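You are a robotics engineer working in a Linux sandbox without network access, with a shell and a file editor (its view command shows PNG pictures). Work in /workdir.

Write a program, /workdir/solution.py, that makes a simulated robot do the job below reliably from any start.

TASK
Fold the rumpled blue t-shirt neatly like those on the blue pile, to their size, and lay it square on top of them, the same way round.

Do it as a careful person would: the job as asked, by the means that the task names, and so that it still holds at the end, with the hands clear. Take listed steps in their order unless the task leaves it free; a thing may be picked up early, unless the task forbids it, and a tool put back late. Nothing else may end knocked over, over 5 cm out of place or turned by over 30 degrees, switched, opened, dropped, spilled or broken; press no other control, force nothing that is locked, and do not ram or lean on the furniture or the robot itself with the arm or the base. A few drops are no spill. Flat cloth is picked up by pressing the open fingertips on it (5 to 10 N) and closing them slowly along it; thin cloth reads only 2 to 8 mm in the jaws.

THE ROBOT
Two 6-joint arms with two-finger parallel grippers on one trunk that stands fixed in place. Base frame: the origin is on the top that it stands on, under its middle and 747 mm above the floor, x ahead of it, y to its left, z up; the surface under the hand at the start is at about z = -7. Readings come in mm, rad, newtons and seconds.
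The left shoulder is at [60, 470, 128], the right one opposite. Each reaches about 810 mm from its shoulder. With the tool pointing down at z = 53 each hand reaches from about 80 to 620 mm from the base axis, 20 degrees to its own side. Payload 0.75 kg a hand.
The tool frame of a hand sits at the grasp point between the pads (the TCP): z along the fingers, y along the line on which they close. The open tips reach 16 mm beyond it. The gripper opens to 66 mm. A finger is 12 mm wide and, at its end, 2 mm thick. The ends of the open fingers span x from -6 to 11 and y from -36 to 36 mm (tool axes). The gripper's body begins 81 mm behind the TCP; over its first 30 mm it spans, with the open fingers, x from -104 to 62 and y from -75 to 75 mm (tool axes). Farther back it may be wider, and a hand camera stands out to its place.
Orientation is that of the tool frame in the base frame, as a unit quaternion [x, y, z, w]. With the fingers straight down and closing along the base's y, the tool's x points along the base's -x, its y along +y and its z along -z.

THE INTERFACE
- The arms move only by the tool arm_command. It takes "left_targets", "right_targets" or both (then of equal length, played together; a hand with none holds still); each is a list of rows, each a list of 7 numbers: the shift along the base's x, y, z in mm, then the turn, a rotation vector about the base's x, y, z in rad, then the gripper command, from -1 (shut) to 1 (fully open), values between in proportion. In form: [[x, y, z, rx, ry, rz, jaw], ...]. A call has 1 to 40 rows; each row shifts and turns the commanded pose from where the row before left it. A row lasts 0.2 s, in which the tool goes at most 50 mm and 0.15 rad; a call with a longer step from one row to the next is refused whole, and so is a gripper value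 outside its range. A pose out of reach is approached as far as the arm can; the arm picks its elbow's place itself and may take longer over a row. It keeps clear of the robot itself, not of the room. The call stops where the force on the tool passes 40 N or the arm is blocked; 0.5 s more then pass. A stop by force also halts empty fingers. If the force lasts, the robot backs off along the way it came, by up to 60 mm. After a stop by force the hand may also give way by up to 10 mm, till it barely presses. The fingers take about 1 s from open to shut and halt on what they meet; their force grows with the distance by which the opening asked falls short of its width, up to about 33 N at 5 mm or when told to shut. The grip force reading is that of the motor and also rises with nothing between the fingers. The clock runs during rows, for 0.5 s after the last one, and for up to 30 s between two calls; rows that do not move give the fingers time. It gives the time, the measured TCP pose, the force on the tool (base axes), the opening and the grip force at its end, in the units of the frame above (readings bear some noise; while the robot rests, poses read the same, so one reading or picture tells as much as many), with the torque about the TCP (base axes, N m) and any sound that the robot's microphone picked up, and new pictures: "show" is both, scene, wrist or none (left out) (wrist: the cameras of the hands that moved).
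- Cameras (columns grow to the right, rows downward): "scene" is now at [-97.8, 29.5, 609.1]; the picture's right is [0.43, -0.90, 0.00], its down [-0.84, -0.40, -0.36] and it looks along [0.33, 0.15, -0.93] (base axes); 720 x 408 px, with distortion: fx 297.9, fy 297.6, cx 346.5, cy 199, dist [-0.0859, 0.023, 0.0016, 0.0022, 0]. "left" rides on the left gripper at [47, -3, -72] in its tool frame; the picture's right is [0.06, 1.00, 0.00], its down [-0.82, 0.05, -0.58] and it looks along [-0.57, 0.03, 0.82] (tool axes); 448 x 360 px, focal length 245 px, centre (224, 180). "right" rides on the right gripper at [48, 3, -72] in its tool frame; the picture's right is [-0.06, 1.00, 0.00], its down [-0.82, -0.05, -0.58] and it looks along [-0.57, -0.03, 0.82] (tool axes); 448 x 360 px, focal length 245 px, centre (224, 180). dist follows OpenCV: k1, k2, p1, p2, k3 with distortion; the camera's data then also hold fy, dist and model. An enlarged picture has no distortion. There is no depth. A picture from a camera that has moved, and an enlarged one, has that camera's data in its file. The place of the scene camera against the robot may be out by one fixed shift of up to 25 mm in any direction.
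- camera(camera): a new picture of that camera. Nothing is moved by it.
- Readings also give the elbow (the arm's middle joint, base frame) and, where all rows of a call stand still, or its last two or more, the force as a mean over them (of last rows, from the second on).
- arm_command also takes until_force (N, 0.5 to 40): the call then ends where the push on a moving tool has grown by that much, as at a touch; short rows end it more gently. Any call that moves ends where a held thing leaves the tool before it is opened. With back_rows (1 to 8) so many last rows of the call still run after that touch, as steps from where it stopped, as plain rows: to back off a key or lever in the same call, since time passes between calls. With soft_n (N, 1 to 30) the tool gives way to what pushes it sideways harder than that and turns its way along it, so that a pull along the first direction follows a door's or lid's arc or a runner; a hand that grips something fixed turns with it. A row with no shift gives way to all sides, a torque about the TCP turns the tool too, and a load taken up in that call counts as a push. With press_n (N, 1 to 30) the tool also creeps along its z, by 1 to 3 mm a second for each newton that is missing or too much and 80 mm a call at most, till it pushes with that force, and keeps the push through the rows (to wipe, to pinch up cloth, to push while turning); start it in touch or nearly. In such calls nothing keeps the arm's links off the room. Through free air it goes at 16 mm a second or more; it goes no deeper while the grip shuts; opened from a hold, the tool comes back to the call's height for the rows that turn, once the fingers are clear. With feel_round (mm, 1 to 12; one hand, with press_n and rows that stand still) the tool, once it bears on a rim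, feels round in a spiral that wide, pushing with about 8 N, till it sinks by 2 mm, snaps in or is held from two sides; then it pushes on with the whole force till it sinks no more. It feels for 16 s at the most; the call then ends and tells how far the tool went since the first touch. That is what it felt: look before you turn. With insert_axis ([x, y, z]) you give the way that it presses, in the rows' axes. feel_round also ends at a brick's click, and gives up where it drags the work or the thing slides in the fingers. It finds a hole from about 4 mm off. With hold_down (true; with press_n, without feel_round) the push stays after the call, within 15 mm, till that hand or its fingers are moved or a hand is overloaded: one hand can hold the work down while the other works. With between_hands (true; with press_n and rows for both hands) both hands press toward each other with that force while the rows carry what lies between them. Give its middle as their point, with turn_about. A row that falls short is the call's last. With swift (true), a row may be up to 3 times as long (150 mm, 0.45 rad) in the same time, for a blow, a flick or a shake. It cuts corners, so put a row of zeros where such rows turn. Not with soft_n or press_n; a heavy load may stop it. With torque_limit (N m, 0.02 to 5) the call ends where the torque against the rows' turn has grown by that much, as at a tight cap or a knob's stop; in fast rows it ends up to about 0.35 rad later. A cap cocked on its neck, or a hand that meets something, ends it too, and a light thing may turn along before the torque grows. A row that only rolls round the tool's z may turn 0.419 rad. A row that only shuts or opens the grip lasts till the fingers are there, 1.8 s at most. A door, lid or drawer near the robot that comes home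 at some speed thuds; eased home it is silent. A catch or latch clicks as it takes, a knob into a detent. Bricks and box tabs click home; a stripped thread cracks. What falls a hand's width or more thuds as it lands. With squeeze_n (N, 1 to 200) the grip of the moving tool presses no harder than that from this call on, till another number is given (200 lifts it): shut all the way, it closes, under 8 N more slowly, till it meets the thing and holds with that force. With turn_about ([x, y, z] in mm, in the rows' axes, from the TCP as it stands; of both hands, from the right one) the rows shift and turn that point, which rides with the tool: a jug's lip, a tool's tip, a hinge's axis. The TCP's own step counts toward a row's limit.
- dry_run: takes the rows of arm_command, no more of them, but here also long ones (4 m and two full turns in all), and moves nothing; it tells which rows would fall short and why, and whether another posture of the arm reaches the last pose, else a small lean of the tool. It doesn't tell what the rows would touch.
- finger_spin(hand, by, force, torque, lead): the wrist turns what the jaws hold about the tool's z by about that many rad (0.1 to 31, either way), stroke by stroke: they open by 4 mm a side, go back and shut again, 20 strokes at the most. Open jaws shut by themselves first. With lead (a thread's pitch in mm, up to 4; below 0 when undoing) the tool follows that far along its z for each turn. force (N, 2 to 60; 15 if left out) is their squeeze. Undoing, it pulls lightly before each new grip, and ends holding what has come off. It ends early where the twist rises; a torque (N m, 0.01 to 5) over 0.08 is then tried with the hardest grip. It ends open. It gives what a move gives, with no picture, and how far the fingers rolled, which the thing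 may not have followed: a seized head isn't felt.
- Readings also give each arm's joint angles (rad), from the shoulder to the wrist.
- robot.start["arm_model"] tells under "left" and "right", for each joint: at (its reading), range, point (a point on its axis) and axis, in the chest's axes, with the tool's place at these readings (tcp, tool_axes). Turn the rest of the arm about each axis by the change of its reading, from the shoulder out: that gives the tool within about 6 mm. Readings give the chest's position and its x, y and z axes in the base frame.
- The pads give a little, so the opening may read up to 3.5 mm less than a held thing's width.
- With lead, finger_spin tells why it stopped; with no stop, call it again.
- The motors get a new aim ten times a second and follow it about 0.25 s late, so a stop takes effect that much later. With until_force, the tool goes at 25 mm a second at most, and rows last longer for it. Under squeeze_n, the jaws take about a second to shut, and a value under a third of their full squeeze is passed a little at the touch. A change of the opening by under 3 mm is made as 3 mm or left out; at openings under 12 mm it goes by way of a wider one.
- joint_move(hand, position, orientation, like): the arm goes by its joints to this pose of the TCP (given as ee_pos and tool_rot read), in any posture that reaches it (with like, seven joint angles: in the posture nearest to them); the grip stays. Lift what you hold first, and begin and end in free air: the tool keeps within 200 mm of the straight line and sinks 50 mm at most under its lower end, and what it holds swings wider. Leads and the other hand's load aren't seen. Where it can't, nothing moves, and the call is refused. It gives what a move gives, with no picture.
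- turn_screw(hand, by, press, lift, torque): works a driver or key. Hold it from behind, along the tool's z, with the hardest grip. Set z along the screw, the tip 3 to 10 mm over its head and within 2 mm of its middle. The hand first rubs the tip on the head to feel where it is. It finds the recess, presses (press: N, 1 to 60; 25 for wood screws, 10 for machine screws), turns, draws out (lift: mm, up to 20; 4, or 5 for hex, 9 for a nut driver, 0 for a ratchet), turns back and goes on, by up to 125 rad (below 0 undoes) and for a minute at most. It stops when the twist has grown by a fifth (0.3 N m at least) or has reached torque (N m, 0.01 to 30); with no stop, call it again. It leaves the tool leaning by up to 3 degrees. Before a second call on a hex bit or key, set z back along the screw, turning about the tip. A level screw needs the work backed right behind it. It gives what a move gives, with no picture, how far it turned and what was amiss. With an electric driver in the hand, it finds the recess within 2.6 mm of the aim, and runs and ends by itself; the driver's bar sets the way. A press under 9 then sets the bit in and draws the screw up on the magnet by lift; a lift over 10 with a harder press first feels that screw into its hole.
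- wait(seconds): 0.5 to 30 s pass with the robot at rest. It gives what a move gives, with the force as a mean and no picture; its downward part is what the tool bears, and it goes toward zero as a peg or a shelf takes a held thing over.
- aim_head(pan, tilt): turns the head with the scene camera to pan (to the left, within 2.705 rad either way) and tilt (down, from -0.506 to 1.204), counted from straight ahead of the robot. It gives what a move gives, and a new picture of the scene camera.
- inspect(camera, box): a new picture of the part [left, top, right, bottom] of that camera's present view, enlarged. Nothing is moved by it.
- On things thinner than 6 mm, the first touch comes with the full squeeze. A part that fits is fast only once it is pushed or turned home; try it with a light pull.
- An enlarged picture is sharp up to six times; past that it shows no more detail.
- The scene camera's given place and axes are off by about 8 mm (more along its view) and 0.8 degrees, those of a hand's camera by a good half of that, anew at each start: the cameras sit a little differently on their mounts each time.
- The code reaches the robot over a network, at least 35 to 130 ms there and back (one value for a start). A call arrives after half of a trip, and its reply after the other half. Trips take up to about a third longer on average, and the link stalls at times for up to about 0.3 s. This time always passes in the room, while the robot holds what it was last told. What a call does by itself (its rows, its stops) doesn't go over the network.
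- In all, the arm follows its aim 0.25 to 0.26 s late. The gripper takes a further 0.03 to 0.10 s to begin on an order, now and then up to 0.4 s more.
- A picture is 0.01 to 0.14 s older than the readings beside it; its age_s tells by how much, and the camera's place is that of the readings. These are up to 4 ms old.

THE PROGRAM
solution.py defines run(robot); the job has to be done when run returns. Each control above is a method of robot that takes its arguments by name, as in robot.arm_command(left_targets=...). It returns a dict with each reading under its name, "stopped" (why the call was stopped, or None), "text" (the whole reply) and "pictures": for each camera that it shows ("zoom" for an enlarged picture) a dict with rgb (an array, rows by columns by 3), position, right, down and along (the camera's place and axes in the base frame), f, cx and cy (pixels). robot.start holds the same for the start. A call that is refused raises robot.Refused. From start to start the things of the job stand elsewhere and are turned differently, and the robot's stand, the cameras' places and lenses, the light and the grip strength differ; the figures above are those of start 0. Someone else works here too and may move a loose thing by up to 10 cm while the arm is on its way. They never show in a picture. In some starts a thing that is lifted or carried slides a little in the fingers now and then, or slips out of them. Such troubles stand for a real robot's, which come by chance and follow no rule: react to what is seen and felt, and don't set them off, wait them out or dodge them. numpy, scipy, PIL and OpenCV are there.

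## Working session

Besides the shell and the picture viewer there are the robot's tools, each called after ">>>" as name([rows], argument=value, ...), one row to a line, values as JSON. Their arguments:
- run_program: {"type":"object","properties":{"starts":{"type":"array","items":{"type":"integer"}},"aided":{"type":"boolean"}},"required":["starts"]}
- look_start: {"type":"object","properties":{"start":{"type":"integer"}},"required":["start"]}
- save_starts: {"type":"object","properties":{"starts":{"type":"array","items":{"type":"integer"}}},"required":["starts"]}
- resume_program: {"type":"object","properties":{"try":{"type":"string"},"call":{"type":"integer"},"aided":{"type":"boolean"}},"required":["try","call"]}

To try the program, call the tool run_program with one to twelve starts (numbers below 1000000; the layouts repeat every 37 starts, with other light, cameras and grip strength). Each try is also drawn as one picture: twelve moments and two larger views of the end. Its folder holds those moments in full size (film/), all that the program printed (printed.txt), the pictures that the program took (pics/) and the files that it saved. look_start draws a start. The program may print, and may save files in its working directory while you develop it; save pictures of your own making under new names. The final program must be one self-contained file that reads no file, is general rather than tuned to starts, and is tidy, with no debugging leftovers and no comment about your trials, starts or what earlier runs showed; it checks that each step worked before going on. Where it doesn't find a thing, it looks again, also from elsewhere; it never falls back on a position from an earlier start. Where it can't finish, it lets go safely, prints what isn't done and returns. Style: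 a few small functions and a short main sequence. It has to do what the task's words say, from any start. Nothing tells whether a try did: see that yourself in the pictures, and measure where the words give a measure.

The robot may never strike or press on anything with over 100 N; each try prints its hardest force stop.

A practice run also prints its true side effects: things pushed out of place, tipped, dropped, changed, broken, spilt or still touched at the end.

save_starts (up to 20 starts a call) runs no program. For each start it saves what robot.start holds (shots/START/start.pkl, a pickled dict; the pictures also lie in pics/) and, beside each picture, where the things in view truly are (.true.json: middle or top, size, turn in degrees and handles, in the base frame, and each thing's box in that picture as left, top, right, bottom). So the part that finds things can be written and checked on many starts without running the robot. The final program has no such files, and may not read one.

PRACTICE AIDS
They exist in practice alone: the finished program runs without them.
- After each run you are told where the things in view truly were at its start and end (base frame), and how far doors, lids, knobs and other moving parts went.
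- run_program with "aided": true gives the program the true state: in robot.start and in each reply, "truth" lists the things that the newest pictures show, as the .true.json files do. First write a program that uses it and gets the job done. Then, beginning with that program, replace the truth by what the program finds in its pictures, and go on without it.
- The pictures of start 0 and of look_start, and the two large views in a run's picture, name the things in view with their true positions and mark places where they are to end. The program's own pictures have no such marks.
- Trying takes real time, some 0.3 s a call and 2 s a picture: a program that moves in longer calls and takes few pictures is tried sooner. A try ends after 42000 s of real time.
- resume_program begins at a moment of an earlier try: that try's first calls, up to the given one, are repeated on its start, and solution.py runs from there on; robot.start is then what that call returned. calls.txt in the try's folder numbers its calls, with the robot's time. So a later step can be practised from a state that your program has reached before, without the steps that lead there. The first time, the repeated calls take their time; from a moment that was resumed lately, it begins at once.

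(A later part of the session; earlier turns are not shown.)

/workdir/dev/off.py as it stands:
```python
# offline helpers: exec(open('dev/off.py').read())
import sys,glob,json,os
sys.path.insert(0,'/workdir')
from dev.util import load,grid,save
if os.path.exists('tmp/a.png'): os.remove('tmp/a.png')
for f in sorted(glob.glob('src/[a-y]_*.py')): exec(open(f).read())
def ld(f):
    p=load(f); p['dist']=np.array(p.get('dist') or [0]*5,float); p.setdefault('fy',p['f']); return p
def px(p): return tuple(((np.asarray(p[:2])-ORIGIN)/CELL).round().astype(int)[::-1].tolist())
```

```bash
cd /workdir && cat src/a_vision.py src/c_survey.py src/c_z_pattern.py
```

```text
"""Fold the rumpled t-shirt like those on the pile and lay it on top of them.

Lengths are in mm and angles in degrees. All planning is done in a work frame: the base frame,
mirrored where needed so that the pile is on the left.
"""
import cv2
import numpy as np
from scipy import ndimage
from scipy.optimize import least_squares
from scipy.spatial import cKDTree
from scipy.spatial.transform import Rotation

# The robot.
L, R = HANDS = ("left", "right")
OUT = {L: 1, R: -1}
SHOULDER = {L: np.array([60.0, 470, 128]), R: np.array([60.0, -470, 128])}
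PLATE = (170, 364)  # front and inner edge of the black plates under the arms
TIP = np.array([2.5, 0, 16])  # fingertips in the tool frame
DOWN = Rotation.from_quat([0, 1, 0, 0])

# Top views are maps of the table with this cell size and extent.
CELL, ORIGIN, CELLS = 2.0, np.array([-200.0, -600.0]), (440, 600)
GRID = ORIGIN + CELL * np.stack(np.indices(CELLS), -1)


class Setback(Exception):
    """A step did not work."""


class Lost(Setback):
    """No part of the shirt is in sight and within reach."""


# ---------------------------------------------------------------- geometry

def unit(deg):
    return np.array([np.cos(np.radians(deg)), np.sin(np.radians(deg))])


def angle(v):
    return float(np.degrees(np.arctan2(v[1], v[0])))


def wrap(deg, period=360):
    return (deg + period / 2) % period - period / 2


def length(v):
    return np.linalg.norm(v, axis=-1)


def turned(points, deg):
    return np.asarray(points) @ np.array([unit(deg), unit(deg + 90)])


def project(cam, points):
    """Pixels at which a camera sees the points."""
    d = np.asarray(points, float) - cam["position"]
    depth = np.maximum(d @ cam["along"], 1e-3)
    x, y = d @ cam["right"] / depth, d @ cam["down"] / depth
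    k1, k2, p1, p2, k3 = cam["dist"]
    r2 = np.minimum(x * x + y * y, 4)
    k = 1 + k1 * r2 + k2 * r2 ** 2 + k3 * r2 ** 3
    x, y = x * k + 2 * p1 * x * y + p2 * (r2 + 2 * x * x), y * k + p1 * (r2 + 2 * y * y) + 2 * p2 * x * y
    return np.stack([cam["cx"] + cam["f"] * x, cam["cy"] + cam["fy"] * y], -1)


def on_plane(cam, pixels, z):
    """Points at height z that a camera sees at the pixels."""
    matrix = np.array([[cam["f"], 0, cam["cx"]], [0, cam["fy"], cam["cy"]], [0, 0, 1]])
    x, y = cv2.undistortPoints(pixels.reshape(-1, 1, 2), matrix, cam["dist"]).reshape(-1, 2).T
    rays = cam["along"] + np.outer(x, cam["right"]) + np.outer(y, cam["down"])
    return (cam["position"] + rays * (z - cam["position"][2]) / rays[:, 2:])[:, :2]


def sample(cam, points):
    """Colours that a camera sees at a 2-d array of points; NaN outside its picture."""
    uv = project(cam, points).astype(np.float32)
    return cv2.remap(cam["rgb"].astype(np.float32), uv[..., 0], uv[..., 1], cv2.INTER_LINEAR,
                     borderValue=(np.nan,) * 3)


def at_height(points, z):
    points = np.asarray(points, float)
    return np.concatenate([points, np.full(points.shape[:-1] + (1,), z)], -1)


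def remounted(cam, error):
    """The camera with a shift of its place and a turn about its own axes applied."""
    axes = Rotation.from_rotvec(error[3:]).as_matrix() @ [cam["right"], cam["down"], cam["along"]]
    return dict(cam, position=cam["position"] + error[:3], right=axes[0], down=axes[1], along=axes[2])


def mounting_error(cam):
    """Shift and turn of the scene camera that put the edges of the arms' plates in their places."""
    front = [([PLATE[0], s * y], [1, 0]) for s in (1, -1) for y in range(PLATE[1] + 8, PLATE[1] + 205, 6)]
    inner = [([x, s * PLATE[1]], [0, -s]) for s in (1, -1) for x in range(-126, PLATE[0] - 7, 6)]
    points, normals = np.array(front + inner, float).transpose(1, 0, 2)
    error, scale = np.zeros(6), np.array([15, 15, 15, 0.01, 0.01, 0.01])
    for reach in (45, 12, 8):
        guess = remounted(cam, error)
        probes = at_height(points[:, None] + normals[:, None] * np.arange(-reach, reach, 0.5)[:, None], 0)
        warmth = sample(guess, probes) @ [1, 0, -0.5]
        rise = ndimage.gaussian_filter1d(np.nan_to_num(warmth), 2, axis=1, order=1)
        good = np.isfinite(warmth).all(1)
        good &= rise.max(1) > 0.3 * np.percentile(rise.max(1)[good], 70)
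        pixels = project(guess, probes[np.arange(len(points)), rise.argmax(1)])[good]

        def misfit(e):
            off = (on_plane(remounted(cam, e), pixels, 0) - points[good]) * normals[good]
            return np.r_[off.sum(1), 1.5 * e / scale]
        error = least_squares(misfit, error, loss="soft_l1" if reach > 20 else "cauchy",
                              f_scale=1.5, x_scale=scale).x
    return error


# ---------------------------------------------------------------- pictures

def blueness(rgb):
    red, green, blue = np.moveaxis(cv2.GaussianBlur(np.nan_to_num(rgb), (0, 0), 0.7) + 6, -1, 0)
    return np.log((green + blue) / (2 * red))


def blobs(mask, least):
    """Connected parts of a mask of at least so many mm2, holes filled, the largest first."""
    labels, count = ndimage.label(ndimage.binary_opening(ndimage.binary_fill_holes(mask)))
    sizes = np.bincount(labels.ravel())[1:] * CELL ** 2
    return [labels == i + 1 for i in np.argsort(-sizes) if sizes[i] >= least]


def area(mask):
    return mask.sum() * CELL ** 2


def outline(mask):
    """Points along the edge of a blob in a top view."""
    contour = max(cv2.findContours(mask.astype(np.uint8), cv2.RETR_EXTERNAL, cv2.CHAIN_APPROX_NONE)[0], key=len)
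    return ORIGIN + CELL * contour[:, 0, ::-1]


def emblem(rgb, cloth):
    """Mask of the yellow print on the cloth."""
    red, green, blue = np.moveaxis(np.nan_to_num(rgb), -1, 0)
    cloth = ndimage.binary_fill_holes(ndimage.binary_closing(cloth, iterations=2))
    return ndimage.binary_opening(cloth & (red > 1.5 * blue + 10) & (green > 1.3 * blue + 10))


def printed_blob(rgb, least_blue):
    """Masks of the piece of cloth that shows the most of the yellow print, and of that print."""
    found = blobs(blueness(rgb) > least_blue, 15000) or [np.zeros(CELLS, bool)]
    return max(((cloth, emblem(rgb, cloth)) for cloth in found), key=lambda pair: pair[1].sum())


def printed(rgb, cloth):
    """Mask of the whole print on the cloth, with the white lettering."""
    inner, blue, red = ndimage.binary_erosion(cloth, iterations=3), blueness(rgb), rgb[..., 0]
    return inner & (blue < 0.5 * np.median(blue[inner])) & (red > 1.5 * np.median(red[inner]))


def lettering(rgb, least_blue):
    """Votes for the white lettering: 1 on it, -1 on cloth and table, 0 on the dark grippers."""
    blue, rgb = blueness(rgb), np.nan_to_num(rgb)
    cloth = blue > least_blue
    bright = rgb > np.percentile(rgb[cloth][:, 2], 70)
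    return np.float32(np.select([cloth, blue > -0.2], [-1, bright[..., 2]], -1 * bright[..., 0]))


def best_fit(votes, points, turns):
    """The mean vote, the place and the turn at which a figure of points fits a top view best."""
    found, size = [], int(length(points).max() / CELL) + 1
    for turn in turns:
        stencil = np.zeros((2 * size + 1, 2 * size + 1), np.float32)
        np.add.at(stencil, tuple(np.round(turned(points, turn) / CELL + size).astype(int).T), 1 / len(points))
        score = cv2.filter2D(votes, -1, stencil, borderType=cv2.BORDER_CONSTANT)
        found.append((score.max(), *GRID.reshape(-1, 2)[score.argmax()], turn))
    return max(found)


def far_edge(rgb):
    """The table's far edge as (x at y = 0, dx/dy): the nearest line that is no longer table-coloured."""
    logs = np.log(cv2.GaussianBlur(rgb, (0, 0), 1.5) + 8)
    cloth = ndimage.binary_dilation(ndimage.binary_fill_holes(blueness(rgb) > 0.3), iterations=8)
    known = np.isfinite(logs[..., 0]) & ~cloth
    known &= (np.abs(GRID[..., 1]) < 420) & (GRID[..., 0] > 190)
    change = logs - np.median(logs[known & (GRID[..., 0] < 250)], axis=0)
    other = (change[..., 0] < -0.55) | (np.abs(change[..., 0] - change[..., 2]) > 0.3) | (change[..., 1] < -0.55)
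    x, y = GRID[known].T
    found = []
    for slope in np.arange(-0.2, 0.2, 0.01):
        rows = ((x - slope * y) / 4).astype(int)
        share = np.bincount(rows, other[known]) / (np.bincount(rows) + 20)
        first = np.argmax(share > 0.2) if share.max() > 0.2 else len(share) - 3
        found.append((first + share[first + 1] - share[first - 2], 4.0 * first, slope))
    return max(found)[1:]


def corners(mask, radius=45):
    """Tips of a blob as (point, outward direction), the sharpest first."""
    edge, inside = outline(mask), GRID[mask]
    near = cKDTree(inside).query_ball_point(edge, radius)
    found = []
    for i in np.argsort([len(n) for n in near]):
        if len(near[i]) * CELL ** 2 < 0.42 * np.pi * radius ** 2 and all(length(edge[i] - p) > radius for p, _ in found):
            found.append((edge[i], angle(edge[i] - inside[near[i]].mean(0))))
    return found


# ---------------------------------------------------------------- finding things

LETTERS = np.array([-77, 0])  # the lettering's place on a folded shirt, from its middle toward its collar


class Pile:
    """The pile of folded shirts: middle, size, height and the direction of the collars."""

    def __init__(self, rig, top):
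        for cam in rig.search(rig.look(at_height([[x, y] for x in (-120, rig.edge[0]) for y in (0, 460)], top / 2))):
            views = [sample(cam, at_height(GRID, z)) for z in (rig.table + 5, top)]
            (self.shadow, _), (upper, spot) = [printed_blob(view, rig.blue) for view in views]
            if area(spot) > 1200:
                break
        else:
            raise Setback("the pile is not in sight")
        middle, size, turn = cv2.minAreaRect(outline(self.shadow & upper).astype(np.float32))
        turn += 90 * (size[0] < size[1])
        self.middle, self.width, self.length, self.top = np.array(middle), min(size) + 12, max(size) + 16, top
        self.collar = wrap(turn + 180 * ((GRID[spot].mean(0) - middle) @ unit(turn) > 0))
        self.side = cv2.boxPoints((middle, (self.length, self.width), turn))[:, 1].min()
        white = self.local(GRID[lettering(views[1], rig.blue) > 0]) - LETTERS
        self.letters, self.emblem = white[(np.abs(white) < [24, 62]).all(1)], area(spot)
        self.bounds = ndimage.binary_dilation(upper, iterations=6) | (self.distance(GRID) < 22)

    def local(self, points):
        return turned(points - self.middle, -self.collar)

    def distance(self, points):
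        return length(np.maximum(np.abs(self.local(points)) - [self.length / 2, self.width / 2], 0))

    def view(self, rig, thick):
        """Top view of what lies so thick on the pile."""
        z = self.top + thick
        return sample(rig.look(at_height(self.middle + 190 * unit(np.r_[0:360:45]).T, z)), at_height(GRID, z))

    def covered(self, rig):
        """Whether something lies on the pile."""
        offset = self.offset(rig, self.view(rig, 0))
        return offset is None or length(offset) > 5

    def offset(self, rig, view):
        """How the lettering in a view lies against that of the pile: toward the collar, across, and turned."""
        votes = cv2.GaussianBlur(lettering(view, rig.blue), (0, 0), 1) - (self.distance(GRID) > 30)
        match, *place, turn = best_fit(votes, self.letters, self.collar + np.r_[-30:31:2])
        return np.r_[self.local(place) - LETTERS, turn - self.collar] if match > 0.15 else None

    def check(self, rig):
        """Make sure that the shirt lies square and smooth on the pile, with nothing sticking out."""
        view = self.view(rig, 16)
        (cloth, spot), offset = printed_blob(view, rig.blue), self.offset(rig, view)
        if offset is None or (np.abs(offset) > [22, 24, 11]).any():
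            raise Setback("the shirt does not lie square on the pile")
        if area(spot) < 0.75 * self.emblem:
            raise Setback("the shirt does not lie smooth on the pile")
        if area(cloth & ~self.bounds) > 200:
            raise Setback("the shirt sticks out beyond the pile")


def shirt_view(rig, thick=4):
    """Top view of the work area and the mask of the loose shirt in it."""
    window = [[x, y] for x in (-90, min(rig.edge[0] + 20, 520)) for y in (-440, 260)]
    for cam in rig.search(rig.look(at_height(window, 0))):
        view = sample(cam, at_height(GRID, rig.table + 4))
        cloth = np.minimum(blueness(view), blueness(sample(cam, at_height(GRID, rig.table + thick)))) > rig.blue
        found = blobs(cloth & ~ndimage.binary_dilation(rig.pile.shadow, iterations=3), 4000)
        if found:
            return view, found[0]
    raise Lost("the shirt is not in sight")


def survey(rig):
    """Calibrate the camera, choose the work frame, and find the table and the pile."""
    rig.park()
    rig.mirror[1], rig.error = 1, np.zeros(6)
    rig.error = mounting_error(rig.aim(0.0))
    for cam in rig.search(rig.camera(rig.scene)):
        view = sample(cam, at_height(GRID, rig.table))
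        rig.blue = 0.55 * np.median(np.r_[blueness(view)[blueness(view) > 0.33], 0.6])
        _, spot = printed_blob(view, rig.blue)
        if spot.any():
            break
    else:
        raise Setback("the pile is not in sight")
    rig.mirror[1] = np.sign(GRID[spot][:, 1].mean())
    rig.edge = far_edge(sample(rig.camera(rig.scene), at_height(GRID, rig.table)))
    pile = Pile(rig, rig.table + 60)
    top = rig.press({L: (pile.middle, bearing(L, pile.middle), 0)}, 20, 3, pile.top + 6)
    rig.park([L])
    rig.pile = Pile(rig, top)


# A flat shirt: u across from its middle, v up from its hem. Its sides are folded in along u = +-FOLD.
HEM, CUFF, SLEEVE, FOLD, NECK = np.array([[152, 0], [205, 246], [253, 327], [85, 416], [54, 432]], float)
HALF = np.array([HEM, [162, 259], CUFF, SLEEVE, [150, 384], FOLD, NECK, [25, 424]])
WAIST, SEAM = np.array([[99, 20], [115, 379]], float)  # where the fold line is pinched
PATTERN = np.r_[HALF, HALF[::-1] * [-1, 1]]
RIM = np.concatenate([np.linspace(a, b, int(length(b - a) / 5), endpoint=False)
                      for a, b in zip(PATTERN, np.roll(PATTERN, -1, 0))])


class Shirt:
    """The flat pattern, matched to the part of the shirt that lies on the table in front of the hands."""

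    def __init__(self, view, mask, flat, turns):
        self.flat, self.face_up = flat, area(printed(view, mask)) > 100
        self.area = area(mask & flat)
        self.depth = CELL * (ndimage.distance_transform_edt(mask) - ndimage.distance_transform_edt(~mask))
        votes = cv2.resize(np.float32(flat * (2.0 * mask - 1)), None, fx=0.25, fy=0.25, interpolation=cv2.INTER_AREA)
        cell, middle, found = 4 * CELL, np.array([0, 220]), []
        for turn in turns:
            shape = turned(PATTERN - middle, turn)[:, ::-1] / cell + 40
            stencil = cv2.fillPoly(np.zeros((81, 81), np.float32), [np.int32(shape * 8)], 1, shift=3)
            score = cv2.filter2D(votes, -1, stencil, borderType=cv2.BORDER_CONSTANT)
            best = ORIGIN + cell * (np.array(np.unravel_index(score.argmax(), score.shape)) + 0.4)
            found.append((score.max() / votes.clip(0).sum(), *(best - turned(middle, turn)), turn))
        self.match, *pose = max(found)
        self.pose, self.misfit = self.refine(np.array(pose), np.ones(len(RIM)))

    def refine(self, start, weights):
        """The pose that best lays the weighted rim on the outline, and how far off it still is."""
        def read(field, pose):
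            cells = (pose[:2] + turned(RIM, pose[2]) - ORIGIN) / CELL
            return ndimage.map_coordinates(field, cells.T, order=1, output=float)
        weights = weights * read(self.flat, start)
        pose = least_squares(lambda p: np.r_[weights * read(self.depth, p), 0.1 * (p - start)], start,
                             loss="soft_l1", f_scale=3).x
        return pose, np.abs(read(self.depth, pose)) @ weights / max(weights.sum(), 1e-6)

    def find(self, point):
        """Where a point of the pattern lies, how the cloth is turned there, and the misfit around it."""
        pose, misfit = self.refine(self.pose, np.exp(-(length(RIM - point) / 130) ** 2))
        return pose[:2] + turned(point, pose[2]), pose[2], misfit

    def spot(self, place):
        """The point of the pattern that lies at a place."""
        return turned(place - self.pose[:2], -self.pose[2])
```

```bash
cd /workdir && cat dev/wrap.py dev/j4.py dev/j5.py dev/st.sh dev/lg.sh dev/sum.sh; ls runs 2>/dev/null | tail -3; ls
```

```text
# ================================================================ DEV ONLY
import time as _time, sys as _sys, traceback as _tb, pickle as _pk
_T0=_time.time(); _N=[0]
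def log(*a): print(*a,file=open('log.txt','a'))
def _where():
    f=_sys._getframe(2); n=[]
    while f and f.f_code.co_name not in('run','job'):
        if f.f_code.co_name[0] not in '_<': n.append(f.f_code.co_name)
        f=f.f_back
    return '.'.join([x for x in n[::-1] if x!='follow'][-3:])
def _state(s,hands=()):
    r=s.now; t=[t for t in r.get('truth') or [] if 'own_corners' in t]
    I=lambda v:str(np.round(v).astype(int).tolist()).replace(' ','')
    return ' '.join([f"#{_N[0]} t{r['time']} r{_time.time()-_T0:.0f} {(r['stopped'] or '')[:80]}"]+[f"|{h[0]} {I(s.tip(h))} h{s.heading(h):.0f} t{np.degrees(np.arccos(np.clip(-s.rot(h).apply([0,0,1])[2],-1,1))):.0f} F{I(s.read(h,'force')*s.mirror)} g{s.read(h,'finger_gap')}" for h in hands]+[' T'+I(np.array(t[0]['own_corners']+[t[0]['neck']])*s.mirror) if t else ''])
class _Count:
    def __init__(s,r): s._r=r
    def __getattr__(s,k):
        v=getattr(s._r,k)
        if k in('start','Refused'): return v
        def f(**kw): _N[0]+=1; return v(**kw)
        return f
_play=Rig.play
def _p(s,rows,**o):
    t0=s.now['time']; _play(s,rows,**o); log(_where(),_state(s,rows))
    n=len(list(rows.values())[0])
    if s.now['time']-t0<.2*n+.2: log('SHORT',_N[0],n,__import__('re').findall(r'row \d+: ([^;]*; short by [\d.]*)',s.now['text'])[:1])
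    t=[t for t in s.now.get('truth') or [] if 'yaw' in t and 'folded' in t['name'] and 'own_corners' not in t]
    if t:
        t=max(t,key=lambda t:t['centre'][2]); p=np.r_[t['centre'],t['yaw']]
        if p[2]>38: _top[1]=dict(centre=list(map(float,t['centre'])),yaw=float(t['yaw']))
        if p[2]>38 and abs(p-_top.setdefault(0,p)).max()>2: log('PILE MOVED',_N[0],_where(),p-_top[0]); _top[0]=p
_top={}
Rig.play=_p
def _save(name,im): cv2.imwrite(f'v{_N[0]:03d}_{name}.png',np.ascontiguousarray(np.nan_to_num(im).clip(0,255).astype(np.uint8)[:,:,::-1]))
_last={}
def _px(p): return (int(CELLS[1]-1-round((p[1]-ORIGIN[1])/CELL)),int(CELLS[0]-1-round((p[0]-ORIGIN[0])/CELL)))
def _flush(): cv2.imwrite(_last['name'],_last['im'][70:410,110:570,::-1])
_sv=shirt_view
def shirt_view(rig,*a,**k):
    view,mask=_sv(rig,*a,**k); im=np.ascontiguousarray(np.nan_to_num(view).astype(np.uint8)[::-1,::-1])
    np.savez_compressed(f'm{_N[0]:03d}.npz',mask=mask,view=np.nan_to_num(view).astype(np.uint8))
    for x in range(-100,600,100):
        for y in range(-500,400,100): cv2.drawMarker(im,_px((x,y)),(255,255,0) if x*y else (255,255,255),0,3)
    _last.update(im=im,name=f'v{_N[0]:03d}_top.png'); _flush(); return view,mask
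def mark(pts,col=(255,0,255)):
    for p in np.reshape(pts,(-1,2)): cv2.circle(_last['im'],_px(p),1,col,-1)
    _flush()
_press=Rig.press
def _pr(s,places,opening,*a,**k):
    if 'im' in _last:
        for h,(p,hd,*_) in places.items():
            d=unit(hd+90)*opening/2; cv2.line(_last['im'],_px(p-d),_px(p+d),(255,0,0) if h==R else (0,255,0),1)
        _flush()
    return _press(s,places,opening,*a,**k)
Rig.press=_pr
_init=Shirt.__init__
def _i(s,*a,**k):
    _init(s,*a,**k); log('shirt',round(s.match,2),s.pose.round(),round(s.misfit,1),'up' if s.face_up else 'down',s.area)
    for p in s.pose[:2]+turned(RIM[::2],s.pose[2]): cv2.circle(_last['im'],_px(p),0,(255,0,255),-1)
    _flush()
Shirt.__init__=_i
_nh=next_hold
def next_hold(rig,shirt,m):
    r=_nh(rig,shirt,m); log('HOLD spots',[shirt.spot(rig.tip(h)[:2]).round().tolist() for h in HANDS],'->',r and (r[0].tolist(),list(r[1]))); return r
_fi=Folded.__init__
def _f(s,*a,**k):
    _fi(s,*a,**k); s.neck=_neck(a[0]); log('FOLDED turn',round(s.turn,1),'near,far,right,left',np.round([s.near,s.far,s.right,s.left]),'size',round(s.far-s.near),round(s.left-s.right),round(s.fill,2))
Folded.__init__=_f
def wr(rig,tag=''):
    for h in HANDS: _save(f'w{h[0]}',rig.robot.camera(camera=rig.name(h))['pictures'][rig.name(h)]['rgb'])
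def peek(rig):
    P=rig.pile; t=np.linspace(-150,150,240); g=at_height(P.middle+turned(np.stack(np.meshgrid(t,t,indexing='ij'),-1),P.collar),P.top+20)
    if _last.get('t')!=rig.now['time']: rig.look(g[::239,::239])
    im=np.ascontiguousarray(np.nan_to_num(sample(_last['cam'],g)).astype(np.uint8)); cv2.rectangle(im,(44,28),(196,212),(255,0,0),1); _save('wp',im)
_si=Folded.sighted
def _neck(rig):
    t=[t for t in rig.now.get('truth') or [] if 'own_corners' in t]
    return (np.array(t[0]['neck'])*rig.mirror)[:2] if t else None
_lk=Rig.look
def _l(s,*a): _last.update(cam=_lk(s,*a),t=s.now['time']); return _last['cam']
Rig.look=_l
def _s(s,rig,g):
    r=_si(s,rig,g); (x,y),hh,n=s.place((s.near+s.far)/2,s.right+g[1]),170,260
    t=np.linspace(hh,-hh,n); im=np.nan_to_num(sample(_last['cam'],at_height(np.stack(np.meshgrid(x+t,y+t,indexing='ij'),-1),rig.table+6))); im=np.ascontiguousarray(im.astype(np.uint8))
    cv2.polylines(im,[np.int32((hh-(turned(s.edge+r,s.turn)-[x,y]))[:,::-1]*n/2/hh)],True,(255,0,0),1); _save('ws',im)
    tr=None if s.neck is None or _neck(rig) is None else turned(_neck(rig)-s.neck,-s.turn)
    log('SIGHT',(r-g).round(),'err',tr is not None and (r-tr).round())
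    return r if tr is None or length(r-tr)<9 else tr
Folded.sighted=_s
_of=Pile.offset
def _o(s,*a):
    r=_of(s,*a); c,sp=printed_blob(a[1],a[0].blue); peek(a[0]); log('OFFSET',None if r is None else r.round(),'emblem',round(area(sp)/s.emblem,2),'out',area(c&~s.bounds)); log('TRUEPILE',_top.get(1)); return r
Pile.offset=_o
_survey=survey
def survey(rig):
    _survey(rig); p=rig.pile
    log('survey',rig.mirror[1],np.round(rig.edge,2),'pile',p.middle.round(),round(p.collar,1),round(p.width),round(p.length),round(p.top,1),'table',round(rig.table,1))
    _pk.dump({k:(dict(v.__dict__,shadow=np.packbits(v.shadow),bounds=np.packbits(v.bounds)) if k=='pile' else v) for k,v in rig.__dict__.items() if k not in('robot','now','scene','opening')},open('state.pkl','wb'))
def resumed(robot,state,n):
    import zlib,base64
    rig=Rig(robot); st=_pk.loads(zlib.decompress(base64.b64decode(state))); _N[0]=n
    p=Pile.__new__(Pile); p.__dict__=st['pile']; p.shadow=np.unpackbits(p.shadow)[:CELLS[0]*CELLS[1]].reshape(CELLS)>0; p.bounds=np.unpackbits(p.bounds).reshape(CELLS)>0 if hasattr(p,'bounds') else None; st['pile']=p; rig.__dict__.update(st)
    open('state.pkl','wb').write(zlib.decompress(base64.b64decode(state)))
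    rig.aim(0.0); rig.opening={h:0 if rig.read(h,'finger_gap')<18 else float(rig.read(h,'finger_gap')) for h in HANDS}
    return rig
STATE=None
def run(robot):
    robot=_Count(robot)
    try:
        rig=resumed(robot,*STATE[min(STATE,key=lambda t:abs(t-robot.start['time']))]) if STATE else Rig(robot)
        job(rig)
    except Exception as e:
        log('FAILED',_tb.format_exc()[-700:] if not isinstance(e,Setback) else e)
STEPS=8
def job(rig):
    for k in range(3):
        try:
            if rig.pile is None: survey(rig)
            open_out(rig)
            log('== fold_side'); s=fold_side(rig)
            log('== fold_half'); p=fold_half(rig,s)
            log('== stack'); stack(rig,p)
            return log('DONE')
        except Setback as e:
            log('SETBACK',e)
            if rig.now['time']>170: return
def job(rig):
    log('== stack'); stack(rig,Folded(rig,16)); log('DONE')
# usage: st.sh run... -> stack log, peeks and result
for s in "$@"; do sed -n '/== stack/,$p' runs/$s/log.txt | grep -v "pinch.press\|press.move\|park\|TRUE\|SHORT\|pinch.shift\|==" | sed 's/ #[0-9]* t[0-9.]* r[0-9]* / /; s/ T\[.*//; s/^stack\.//; s/ h[-0-9]* t/ t/g; s/  */ /g' | cut -c1-200; done
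python3 dev/res.py 180 "$@"; cp tmp/a.png tmp/b.png
python3 - "$@" <<'PY'
import cv2,glob,sys,numpy as np
b=cv2.imread('tmp/b.png'); rows=[]
for i,s in enumerate(sorted(sys.argv[1:])):
    rows.append(np.hstack([(255*(cv2.resize(cv2.imread(f),(180,180))/255)**.75).astype(np.uint8) for f in sorted(glob.glob(f'runs/{s}/v*_wp.png'))]+[b[:180,180*i:180*i+180]]))
w=max(r.shape[1] for r in rows); cv2.imwrite('tmp/a.png',np.vstack([np.pad(r,((0,0),(0,w-r.shape[1]),(0,0))) for r in rows]))
PY
# usage: lg.sh run from to [T]
awk -v a=$2 -v b=$3 'match($0,/#[0-9]+ /){n=substr($0,RSTART+1,RLENGTH-2)+0} n>=a&&n<=b' runs/$1/log.txt | sed 's/ t[0-9.]* r[0-9]* / /; s/^[a-z_]*\.\([a-z_]*\.\)/\1/; s/  */ /g' | if [ -z "$4" ]; then sed 's/ T\[.*//'; else cat; fi | cut -c1-230
for d in runs/$1_*; do echo; echo "--- ${d:5} $(grep -o '#[0-9]* t[0-9.]* r[0-9]*' $d/log.txt | tail -1)"; grep -v '^[a-z_.]* #[0-9]* t[0-9.]* r[0-9]*  |' $d/log.txt | grep -v '^OFFSET .\+[01]\. \+-\?[01]\.\|^SHORT.*body\|^==\|^TRUEP\|^survey [-1]' | cut -c1-${2:-150} | sed 's/\.0\([],]\|$\)/\1/g; s/np.float64//g; s/, /,/g; s/  */ /g; s/near,far,right,left.*size//; s/HOLD spots//; s/.right./R/; s/.left./L/; s/FOLDED turn/F/; s/\. / /g; s/\.\]/]/g; s/^shirt \([0-9.]*\) \[.* \([-0-9]*\)\]/\1 a\2/; s/\[\[-*99,20\],\[-*115,379\]\]/TURN/; s/\[\[-*152,0\],\[-*115,379\]\]/F1/; s/\[\[-*152,0\],\[-*253,327\]\]/D/; s/\[\[-*253,327\],\[-*253,327\]\]/S/' | tr '\n' ';'; done; echo
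059_start94
059_start96
059_start98
dev
pics
runs
shots
solution.py
src
start0
tmp
```

```bash
cd /workdir && for s in 75 87 94 84 88 91 96 81 86; do echo "-- $s"; grep -B1 '== stack' runs/059_start$s/log.txt | head -1; sed -n '/== stack/,$p' runs/059_start$s/log.txt | grep "pinch.grip\|touch" | head -9 | sed 's/ t[0-9.]* r[0-9]* / /; s/ T\[.*//; s/^[a-z_]*\.//'; done
```

```text
-- 75
FOLDED turn -2.6 near,far,right,left [ 198.  398. -116.  100.] size 200 216 0.88
touch.grip #109  |l [383,-73,2] h-93 t25 F[-2,5,11] g65.2 |r [209,-64,-4] h-88 t7 F[1,0,18] g65.7 
touch.grip #110  |l [383,-73,2] h-93 t25 F[-3,7,11] g65.2 |r [209,-64,-4] h-88 t7 F[0,-1,11] g65.7 
pinch.grip #111  |l [371,-80,3] h-93 t26 F[-13,12,8] g4.2 |r [217,-65,-3] h-88 t8 F[4,-4,8] g7.4 
touch.grip #114  |l [376,-73,6] h-92 t31 F[5,-3,15] g64.4 
pinch.grip #115  |l [371,-77,3] h-93 t31 F[-6,5,11] g3.4 
touch.grip #118  |l [389,-73,4] h-93 t30 F[11,-11,7] g65.4 
touch.grip #119  |l [389,-73,4] h-92 t30 F[7,-5,12] g64.6 
pinch.grip #120  |l [387,-76,2] h-93 t30 F[1,-3,4] g2.3 
-- 87
FOLDED turn 1.8 near,far,right,left [ 184.  359. -139.   80.] size 176 218 0.92
touch.grip #106  |l [344,-66,3] h-88 t22 F[-5,7,10] g65.3 |r [204,-69,-2] h-88 t8 F[0,1,11] g65.8 
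touch.grip #107  |l [344,-66,3] h-88 t22 F[-9,16,11] g65.3 |r [204,-69,-2] h-88 t8 F[0,-2,11] g65.8 
pinch.grip #108  |l [337,-72,3] h-89 t23 F[-12,13,9] g4.8 |r [211,-70,0] h-88 t8 F[6,0,15] g8.6 
touch.grip #111  |l [343,-68,21] h-88 t26 F[2,-4,4] g66.0 
touch.grip #112  |l [343,-68,6] h-88 t26 F[2,-4,4] g66.0 
touch.grip #113  |l [343,-68,5] h-88 t26 F[-1,3,11] g65.0 
pinch.grip #114  |l [340,-70,1] h-88 t27 F[-1,-1,6] g3.1 
touch.grip #117  |l [354,-67,12] h-88 t24 F[5,-8,2] g66.0 
touch.grip #118  |l [355,-69,4] h-88 t25 F[5,-5,10] g65.5 
-- 94
FOLDED turn 9.9 near,far,right,left [ 159.  334. -193.   30.] size 175 223 0.9
touch.grip #115  |l [333,-75,-3] h-80 t22 F[1,0,13] g64.7 |r [193,-98,-2] h-80 t7 F[-1,0,16] g65.9 
pinch.grip #116  |l [329,-79,-6] h-80 t23 F[-3,2,9] g3.5 |r [199,-97,-1] h-80 t8 F[4,-1,15] g7.8 
touch.grip #119  |l [335,-79,20] h-80 t27 F[2,-3,4] g65.9 
touch.grip #120  |l [335,-80,4] h-80 t27 F[2,-4,4] g65.9 
touch.grip #121  |l [336,-80,-2] h-80 t28 F[-1,0,10] g65.5 
touch.grip #122  |l [336,-80,-2] h-80 t28 F[1,1,12] g65.1 
pinch.grip #123  |l [333,-81,-8] h-80 t27 F[-7,8,5] g2.7 
touch.grip #126  |l [344,-73,5] h-80 t25 F[7,-10,1] g65.9 
touch.grip #127  |l [345,-75,1] h-81 t25 F[1,-4,3] g65.9 
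-- 84
FOLDED turn -10.8 near,far,right,left [208. 382. -78. 139.] size 174 218 0.89
touch.grip #105  |l [359,-89,7] h-100 t28 F[4,-2,14] g65.2 |r [217,-57,-1] h-89 t7 F[1,1,11] g66.0 
touch.grip #106  |l [359,-89,7] h-100 t28 F[-5,10,12] g65.5 |r [216,-57,-1] h-89 t7 F[1,2,12] g66.0 
pinch.grip #107  |l [346,-94,9] h-101 t29 F[-3,-3,11] g7.2 |r [229,-58,1] h-89 t9 F[10,2,14] g8.2 
touch.grip #126  |l [147,302,87] h170 t25 F[-2,1,2] g11.8 |r [130,216,86] h170 t40 F[0,3,4] g12.2 
touch.grip #127  |l [147,301,84] h170 t25 F[1,0,4] g11.8 |r [130,215,78] h170 t40 F[0,2,4] g12.2 
touch.grip #128  |l [148,301,82] h170 t25 F[0,0,5] g11.8 |r [130,216,73] h170 t40 F[1,2,5] g12.2 
touch.grip #129  |l [148,301,80] h170 t25 F[0,0,6] g11.8 |r [130,216,73] h170 t40 F[1,4,4] g12.2 
-- 88
FOLDED turn -12.9 near,far,right,left [221. 393. -69. 139.] size 172 208 0.92
touch.grip #124  |l [367,-93,0] h-103 t31 F[3,-3,9] g66.0 |r [229,-60,0] h-90 t7 F[0,0,15] g65.8 
touch.grip #125  |l [367,-93,0] h-103 t31 F[1,2,11] g65.5 |r [229,-60,0] h-90 t7 F[-1,0,11] g65.8 
pinch.grip #126  |l [358,-98,2] h-103 t32 F[4,-7,14] g7.9 |r [237,-62,1] h-91 t8 F[4,-3,9] g9.4 
touch.grip #146  |l [224,293,79] h173 t20 F[0,0,6] g12.0 |r [213,203,77] h174 t40 F[-2,-3,2] g12.0 
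touch.grip #147  |l [223,293,77] h173 t20 F[0,-1,6] g12.0 |r [214,204,75] h173 t41 F[1,3,8] g11.8 
-- 91
FOLDED turn -3.6 near,far,right,left [ 199.  377. -124.   87.] size 177 212 0.9
touch.grip #106  |l [358,-88,11] h-94 t26 F[2,0,9] g65.9 |r [210,-75,2] h-89 t7 F[0,-2,16] g65.9 
touch.grip #107  |l [358,-89,11] h-94 t26 F[4,-2,12] g65.9 |r [210,-75,2] h-89 t7 F[0,0,10] g65.9 
pinch.grip #108  |l [346,-95,12] h-95 t26 F[0,-6,13] g5.0 |r [219,-77,2] h-89 t8 F[6,-2,8] g8.5 
touch.grip #127  |l [158,235,90] h-178 t37 F[1,2,5] g11.7 |r [159,153,90] h-176 t40 F[1,2,4] g12.2 
touch.grip #128  |l [158,235,87] h-178 t37 F[0,1,5] g11.7 |r [159,152,88] h-176 t40 F[0,2,4] g12.2 
-- 96
FOLDED turn -6.3 near,far,right,left [ 184.  360. -143.   79.] size 176 222 0.9
touch.grip #108  |l [333,-121,1] h-96 t31 F[3,-1,11] g65.6 |r [189,-105,-1] h-87 t7 F[0,-2,18] g66.0 
touch.grip #109  |l [333,-121,1] h-96 t31 F[2,0,12] g65.8 |r [189,-105,-1] h-87 t7 F[0,-1,11] g65.8 
pinch.grip #110  |l [322,-128,2] h-97 t32 F[1,-7,12] g7.8 |r [197,-107,0] h-88 t8 F[6,-3,8] g7.6 
touch.grip #130  |l [143,213,79] h179 t37 F[2,1,5] g12.0 |r [141,125,77] h179 t40 F[1,2,4] g12.0 
touch.grip #131  |l [143,213,77] h179 t37 F[1,0,5] g12.0 |r [141,124,75] h179 t41 F[0,2,4] g11.9 
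-- 81
FOLDED turn -1.0 near,far,right,left [ 209.  408. -144.   76.] size 198 220 0.85
touch.grip #121  |l [223,-87,9] h-91 t22 F[2,-5,11] g65.8 |r [373,-88,1] h-143 t4 F[2,1,15] g65.8 
touch.grip #122  |l [223,-87,9] h-91 t22 F[3,-3,11] g65.8 |r [372,-89,1] h-143 t4 F[-2,-2,11] g65.5 
pinch.grip #123  |l [228,-86,9] h-91 t23 F[1,7,5] g8.0 |r [367,-86,0] h-143 t5 F[1,4,9] g6.6 
touch.grip #143  |l [153,266,86] h6 t31 F[2,0,6] g12.2 |r [161,179,91] h7 t40 F[0,1,4] g12.6 
touch.grip #144  |l [154,266,82] h6 t31 F[1,1,6] g12.2 |r [161,179,83] h7 t40 F[0,2,3] g12.6 
touch.grip #145  |l [153,266,79] h6 t31 F[-2,1,7] g12.2 |r [161,179,76] h7 t40 F[0,2,4] g12.6 
touch.grip #146  |l [154,266,75] h6 t31 F[0,1,7] g12.2 |r [161,179,74] h7 t40 F[0,2,4] g12.6 
touch.grip #147  |l [154,266,75] h6 t31 F[0,1,8] g12.2 |r [161,179,67] h7 t40 F[1,2,4] g12.2 
touch.grip #148  |l [154,266,75] h6 t31 F[0,1,7] g12.2 |r [161,179,66] h7 t40 F[0,3,5] g12.2 
-- 86
FOLDED turn -9.2 near,far,right,left [ 115.  291. -143.   75.] size 176 218 0.9
touch.grip #109  |l [259,-126,-5] h-99 t22 F[3,-4,12] g65.3 |r [116,-100,1] h-76 t6 F[1,2,11] g66.0 
touch.grip #110  |l [259,-126,-5] h-99 t23 F[3,-5,13] g65.1 |r [116,-100,1] h-76 t6 F[1,1,12] g66.0 
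pinch.grip #111  |l [247,-130,-5] h-100 t23 F[-8,11,8] g7.7 |r [122,-99,1] h-76 t8 F[5,3,14] g7.3 
touch.grip #130  |l [124,241,83] h160 t28 F[1,1,4] g12.1 |r [90,164,83] h160 t41 F[0,0,3] g11.9 
touch.grip #131  |l [124,241,81] h160 t28 F[0,0,5] g12.1 |r [90,165,79] h160 t41 F[0,4,5] g11.7 
touch.grip #132  |l [123,241,77] h160 t28 F[1,1,5] g12.1 |r [90,165,78] h160 t41 F[0,4,5] g11.7 
touch.grip #133  |l [124,240,75] h160 t28 F[1,0,5] g12.1 |r [90,165,78] h160 t41 F[0,3,5] g11.7 
```

```bash
cd /workdir && cat dev/packs.py; python3 dev/packs.py 260 '059_*'
```

```text
# usage: packs.py px run... -> the packets as seen after fold_half, with the pinch marks
exec(open('dev/off.py').read())
import re
n=int(sys.argv[1]); o=[]
for d in sorted(sum([glob.glob('runs/'+x) for x in sys.argv[2:]],[])):
    s=open(d+'/log.txt').read()
    for m in re.finditer(r'#(\d+)[^\n]*\nFOLDED[^\n]*\n== stack',s):
        k=int(m[1])+1; z=np.load(f'{d}/m{k:03d}.npz'); c=np.argwhere(z['mask']).mean(0).astype(int)
        im=cv2.imread(f'{d}/v{k:03d}_top.png')[...,::-1]; r,q=CELLS[0]-1-c[0]-70,CELLS[1]-1-c[1]-110
        im=np.ascontiguousarray((255*(cv2.resize(im[r-62:r+62,q-68:q+68],(n,n*62//68),interpolation=cv2.INTER_CUBIC)/255)**.75).astype(np.uint8))
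        cv2.putText(im,d[5:].replace('_start',':'),(3,12),0,0.4,(255,255,255),1); o.append(im)
save('tmp/a.png',grid(o,min(len(o),1500//n)))
```

View /workdir/tmp/a.png

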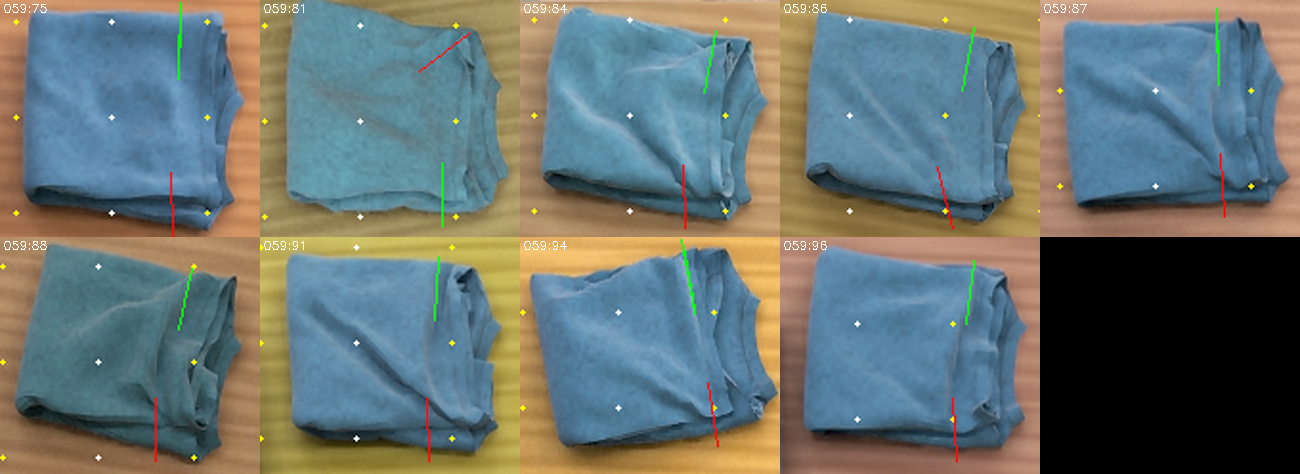

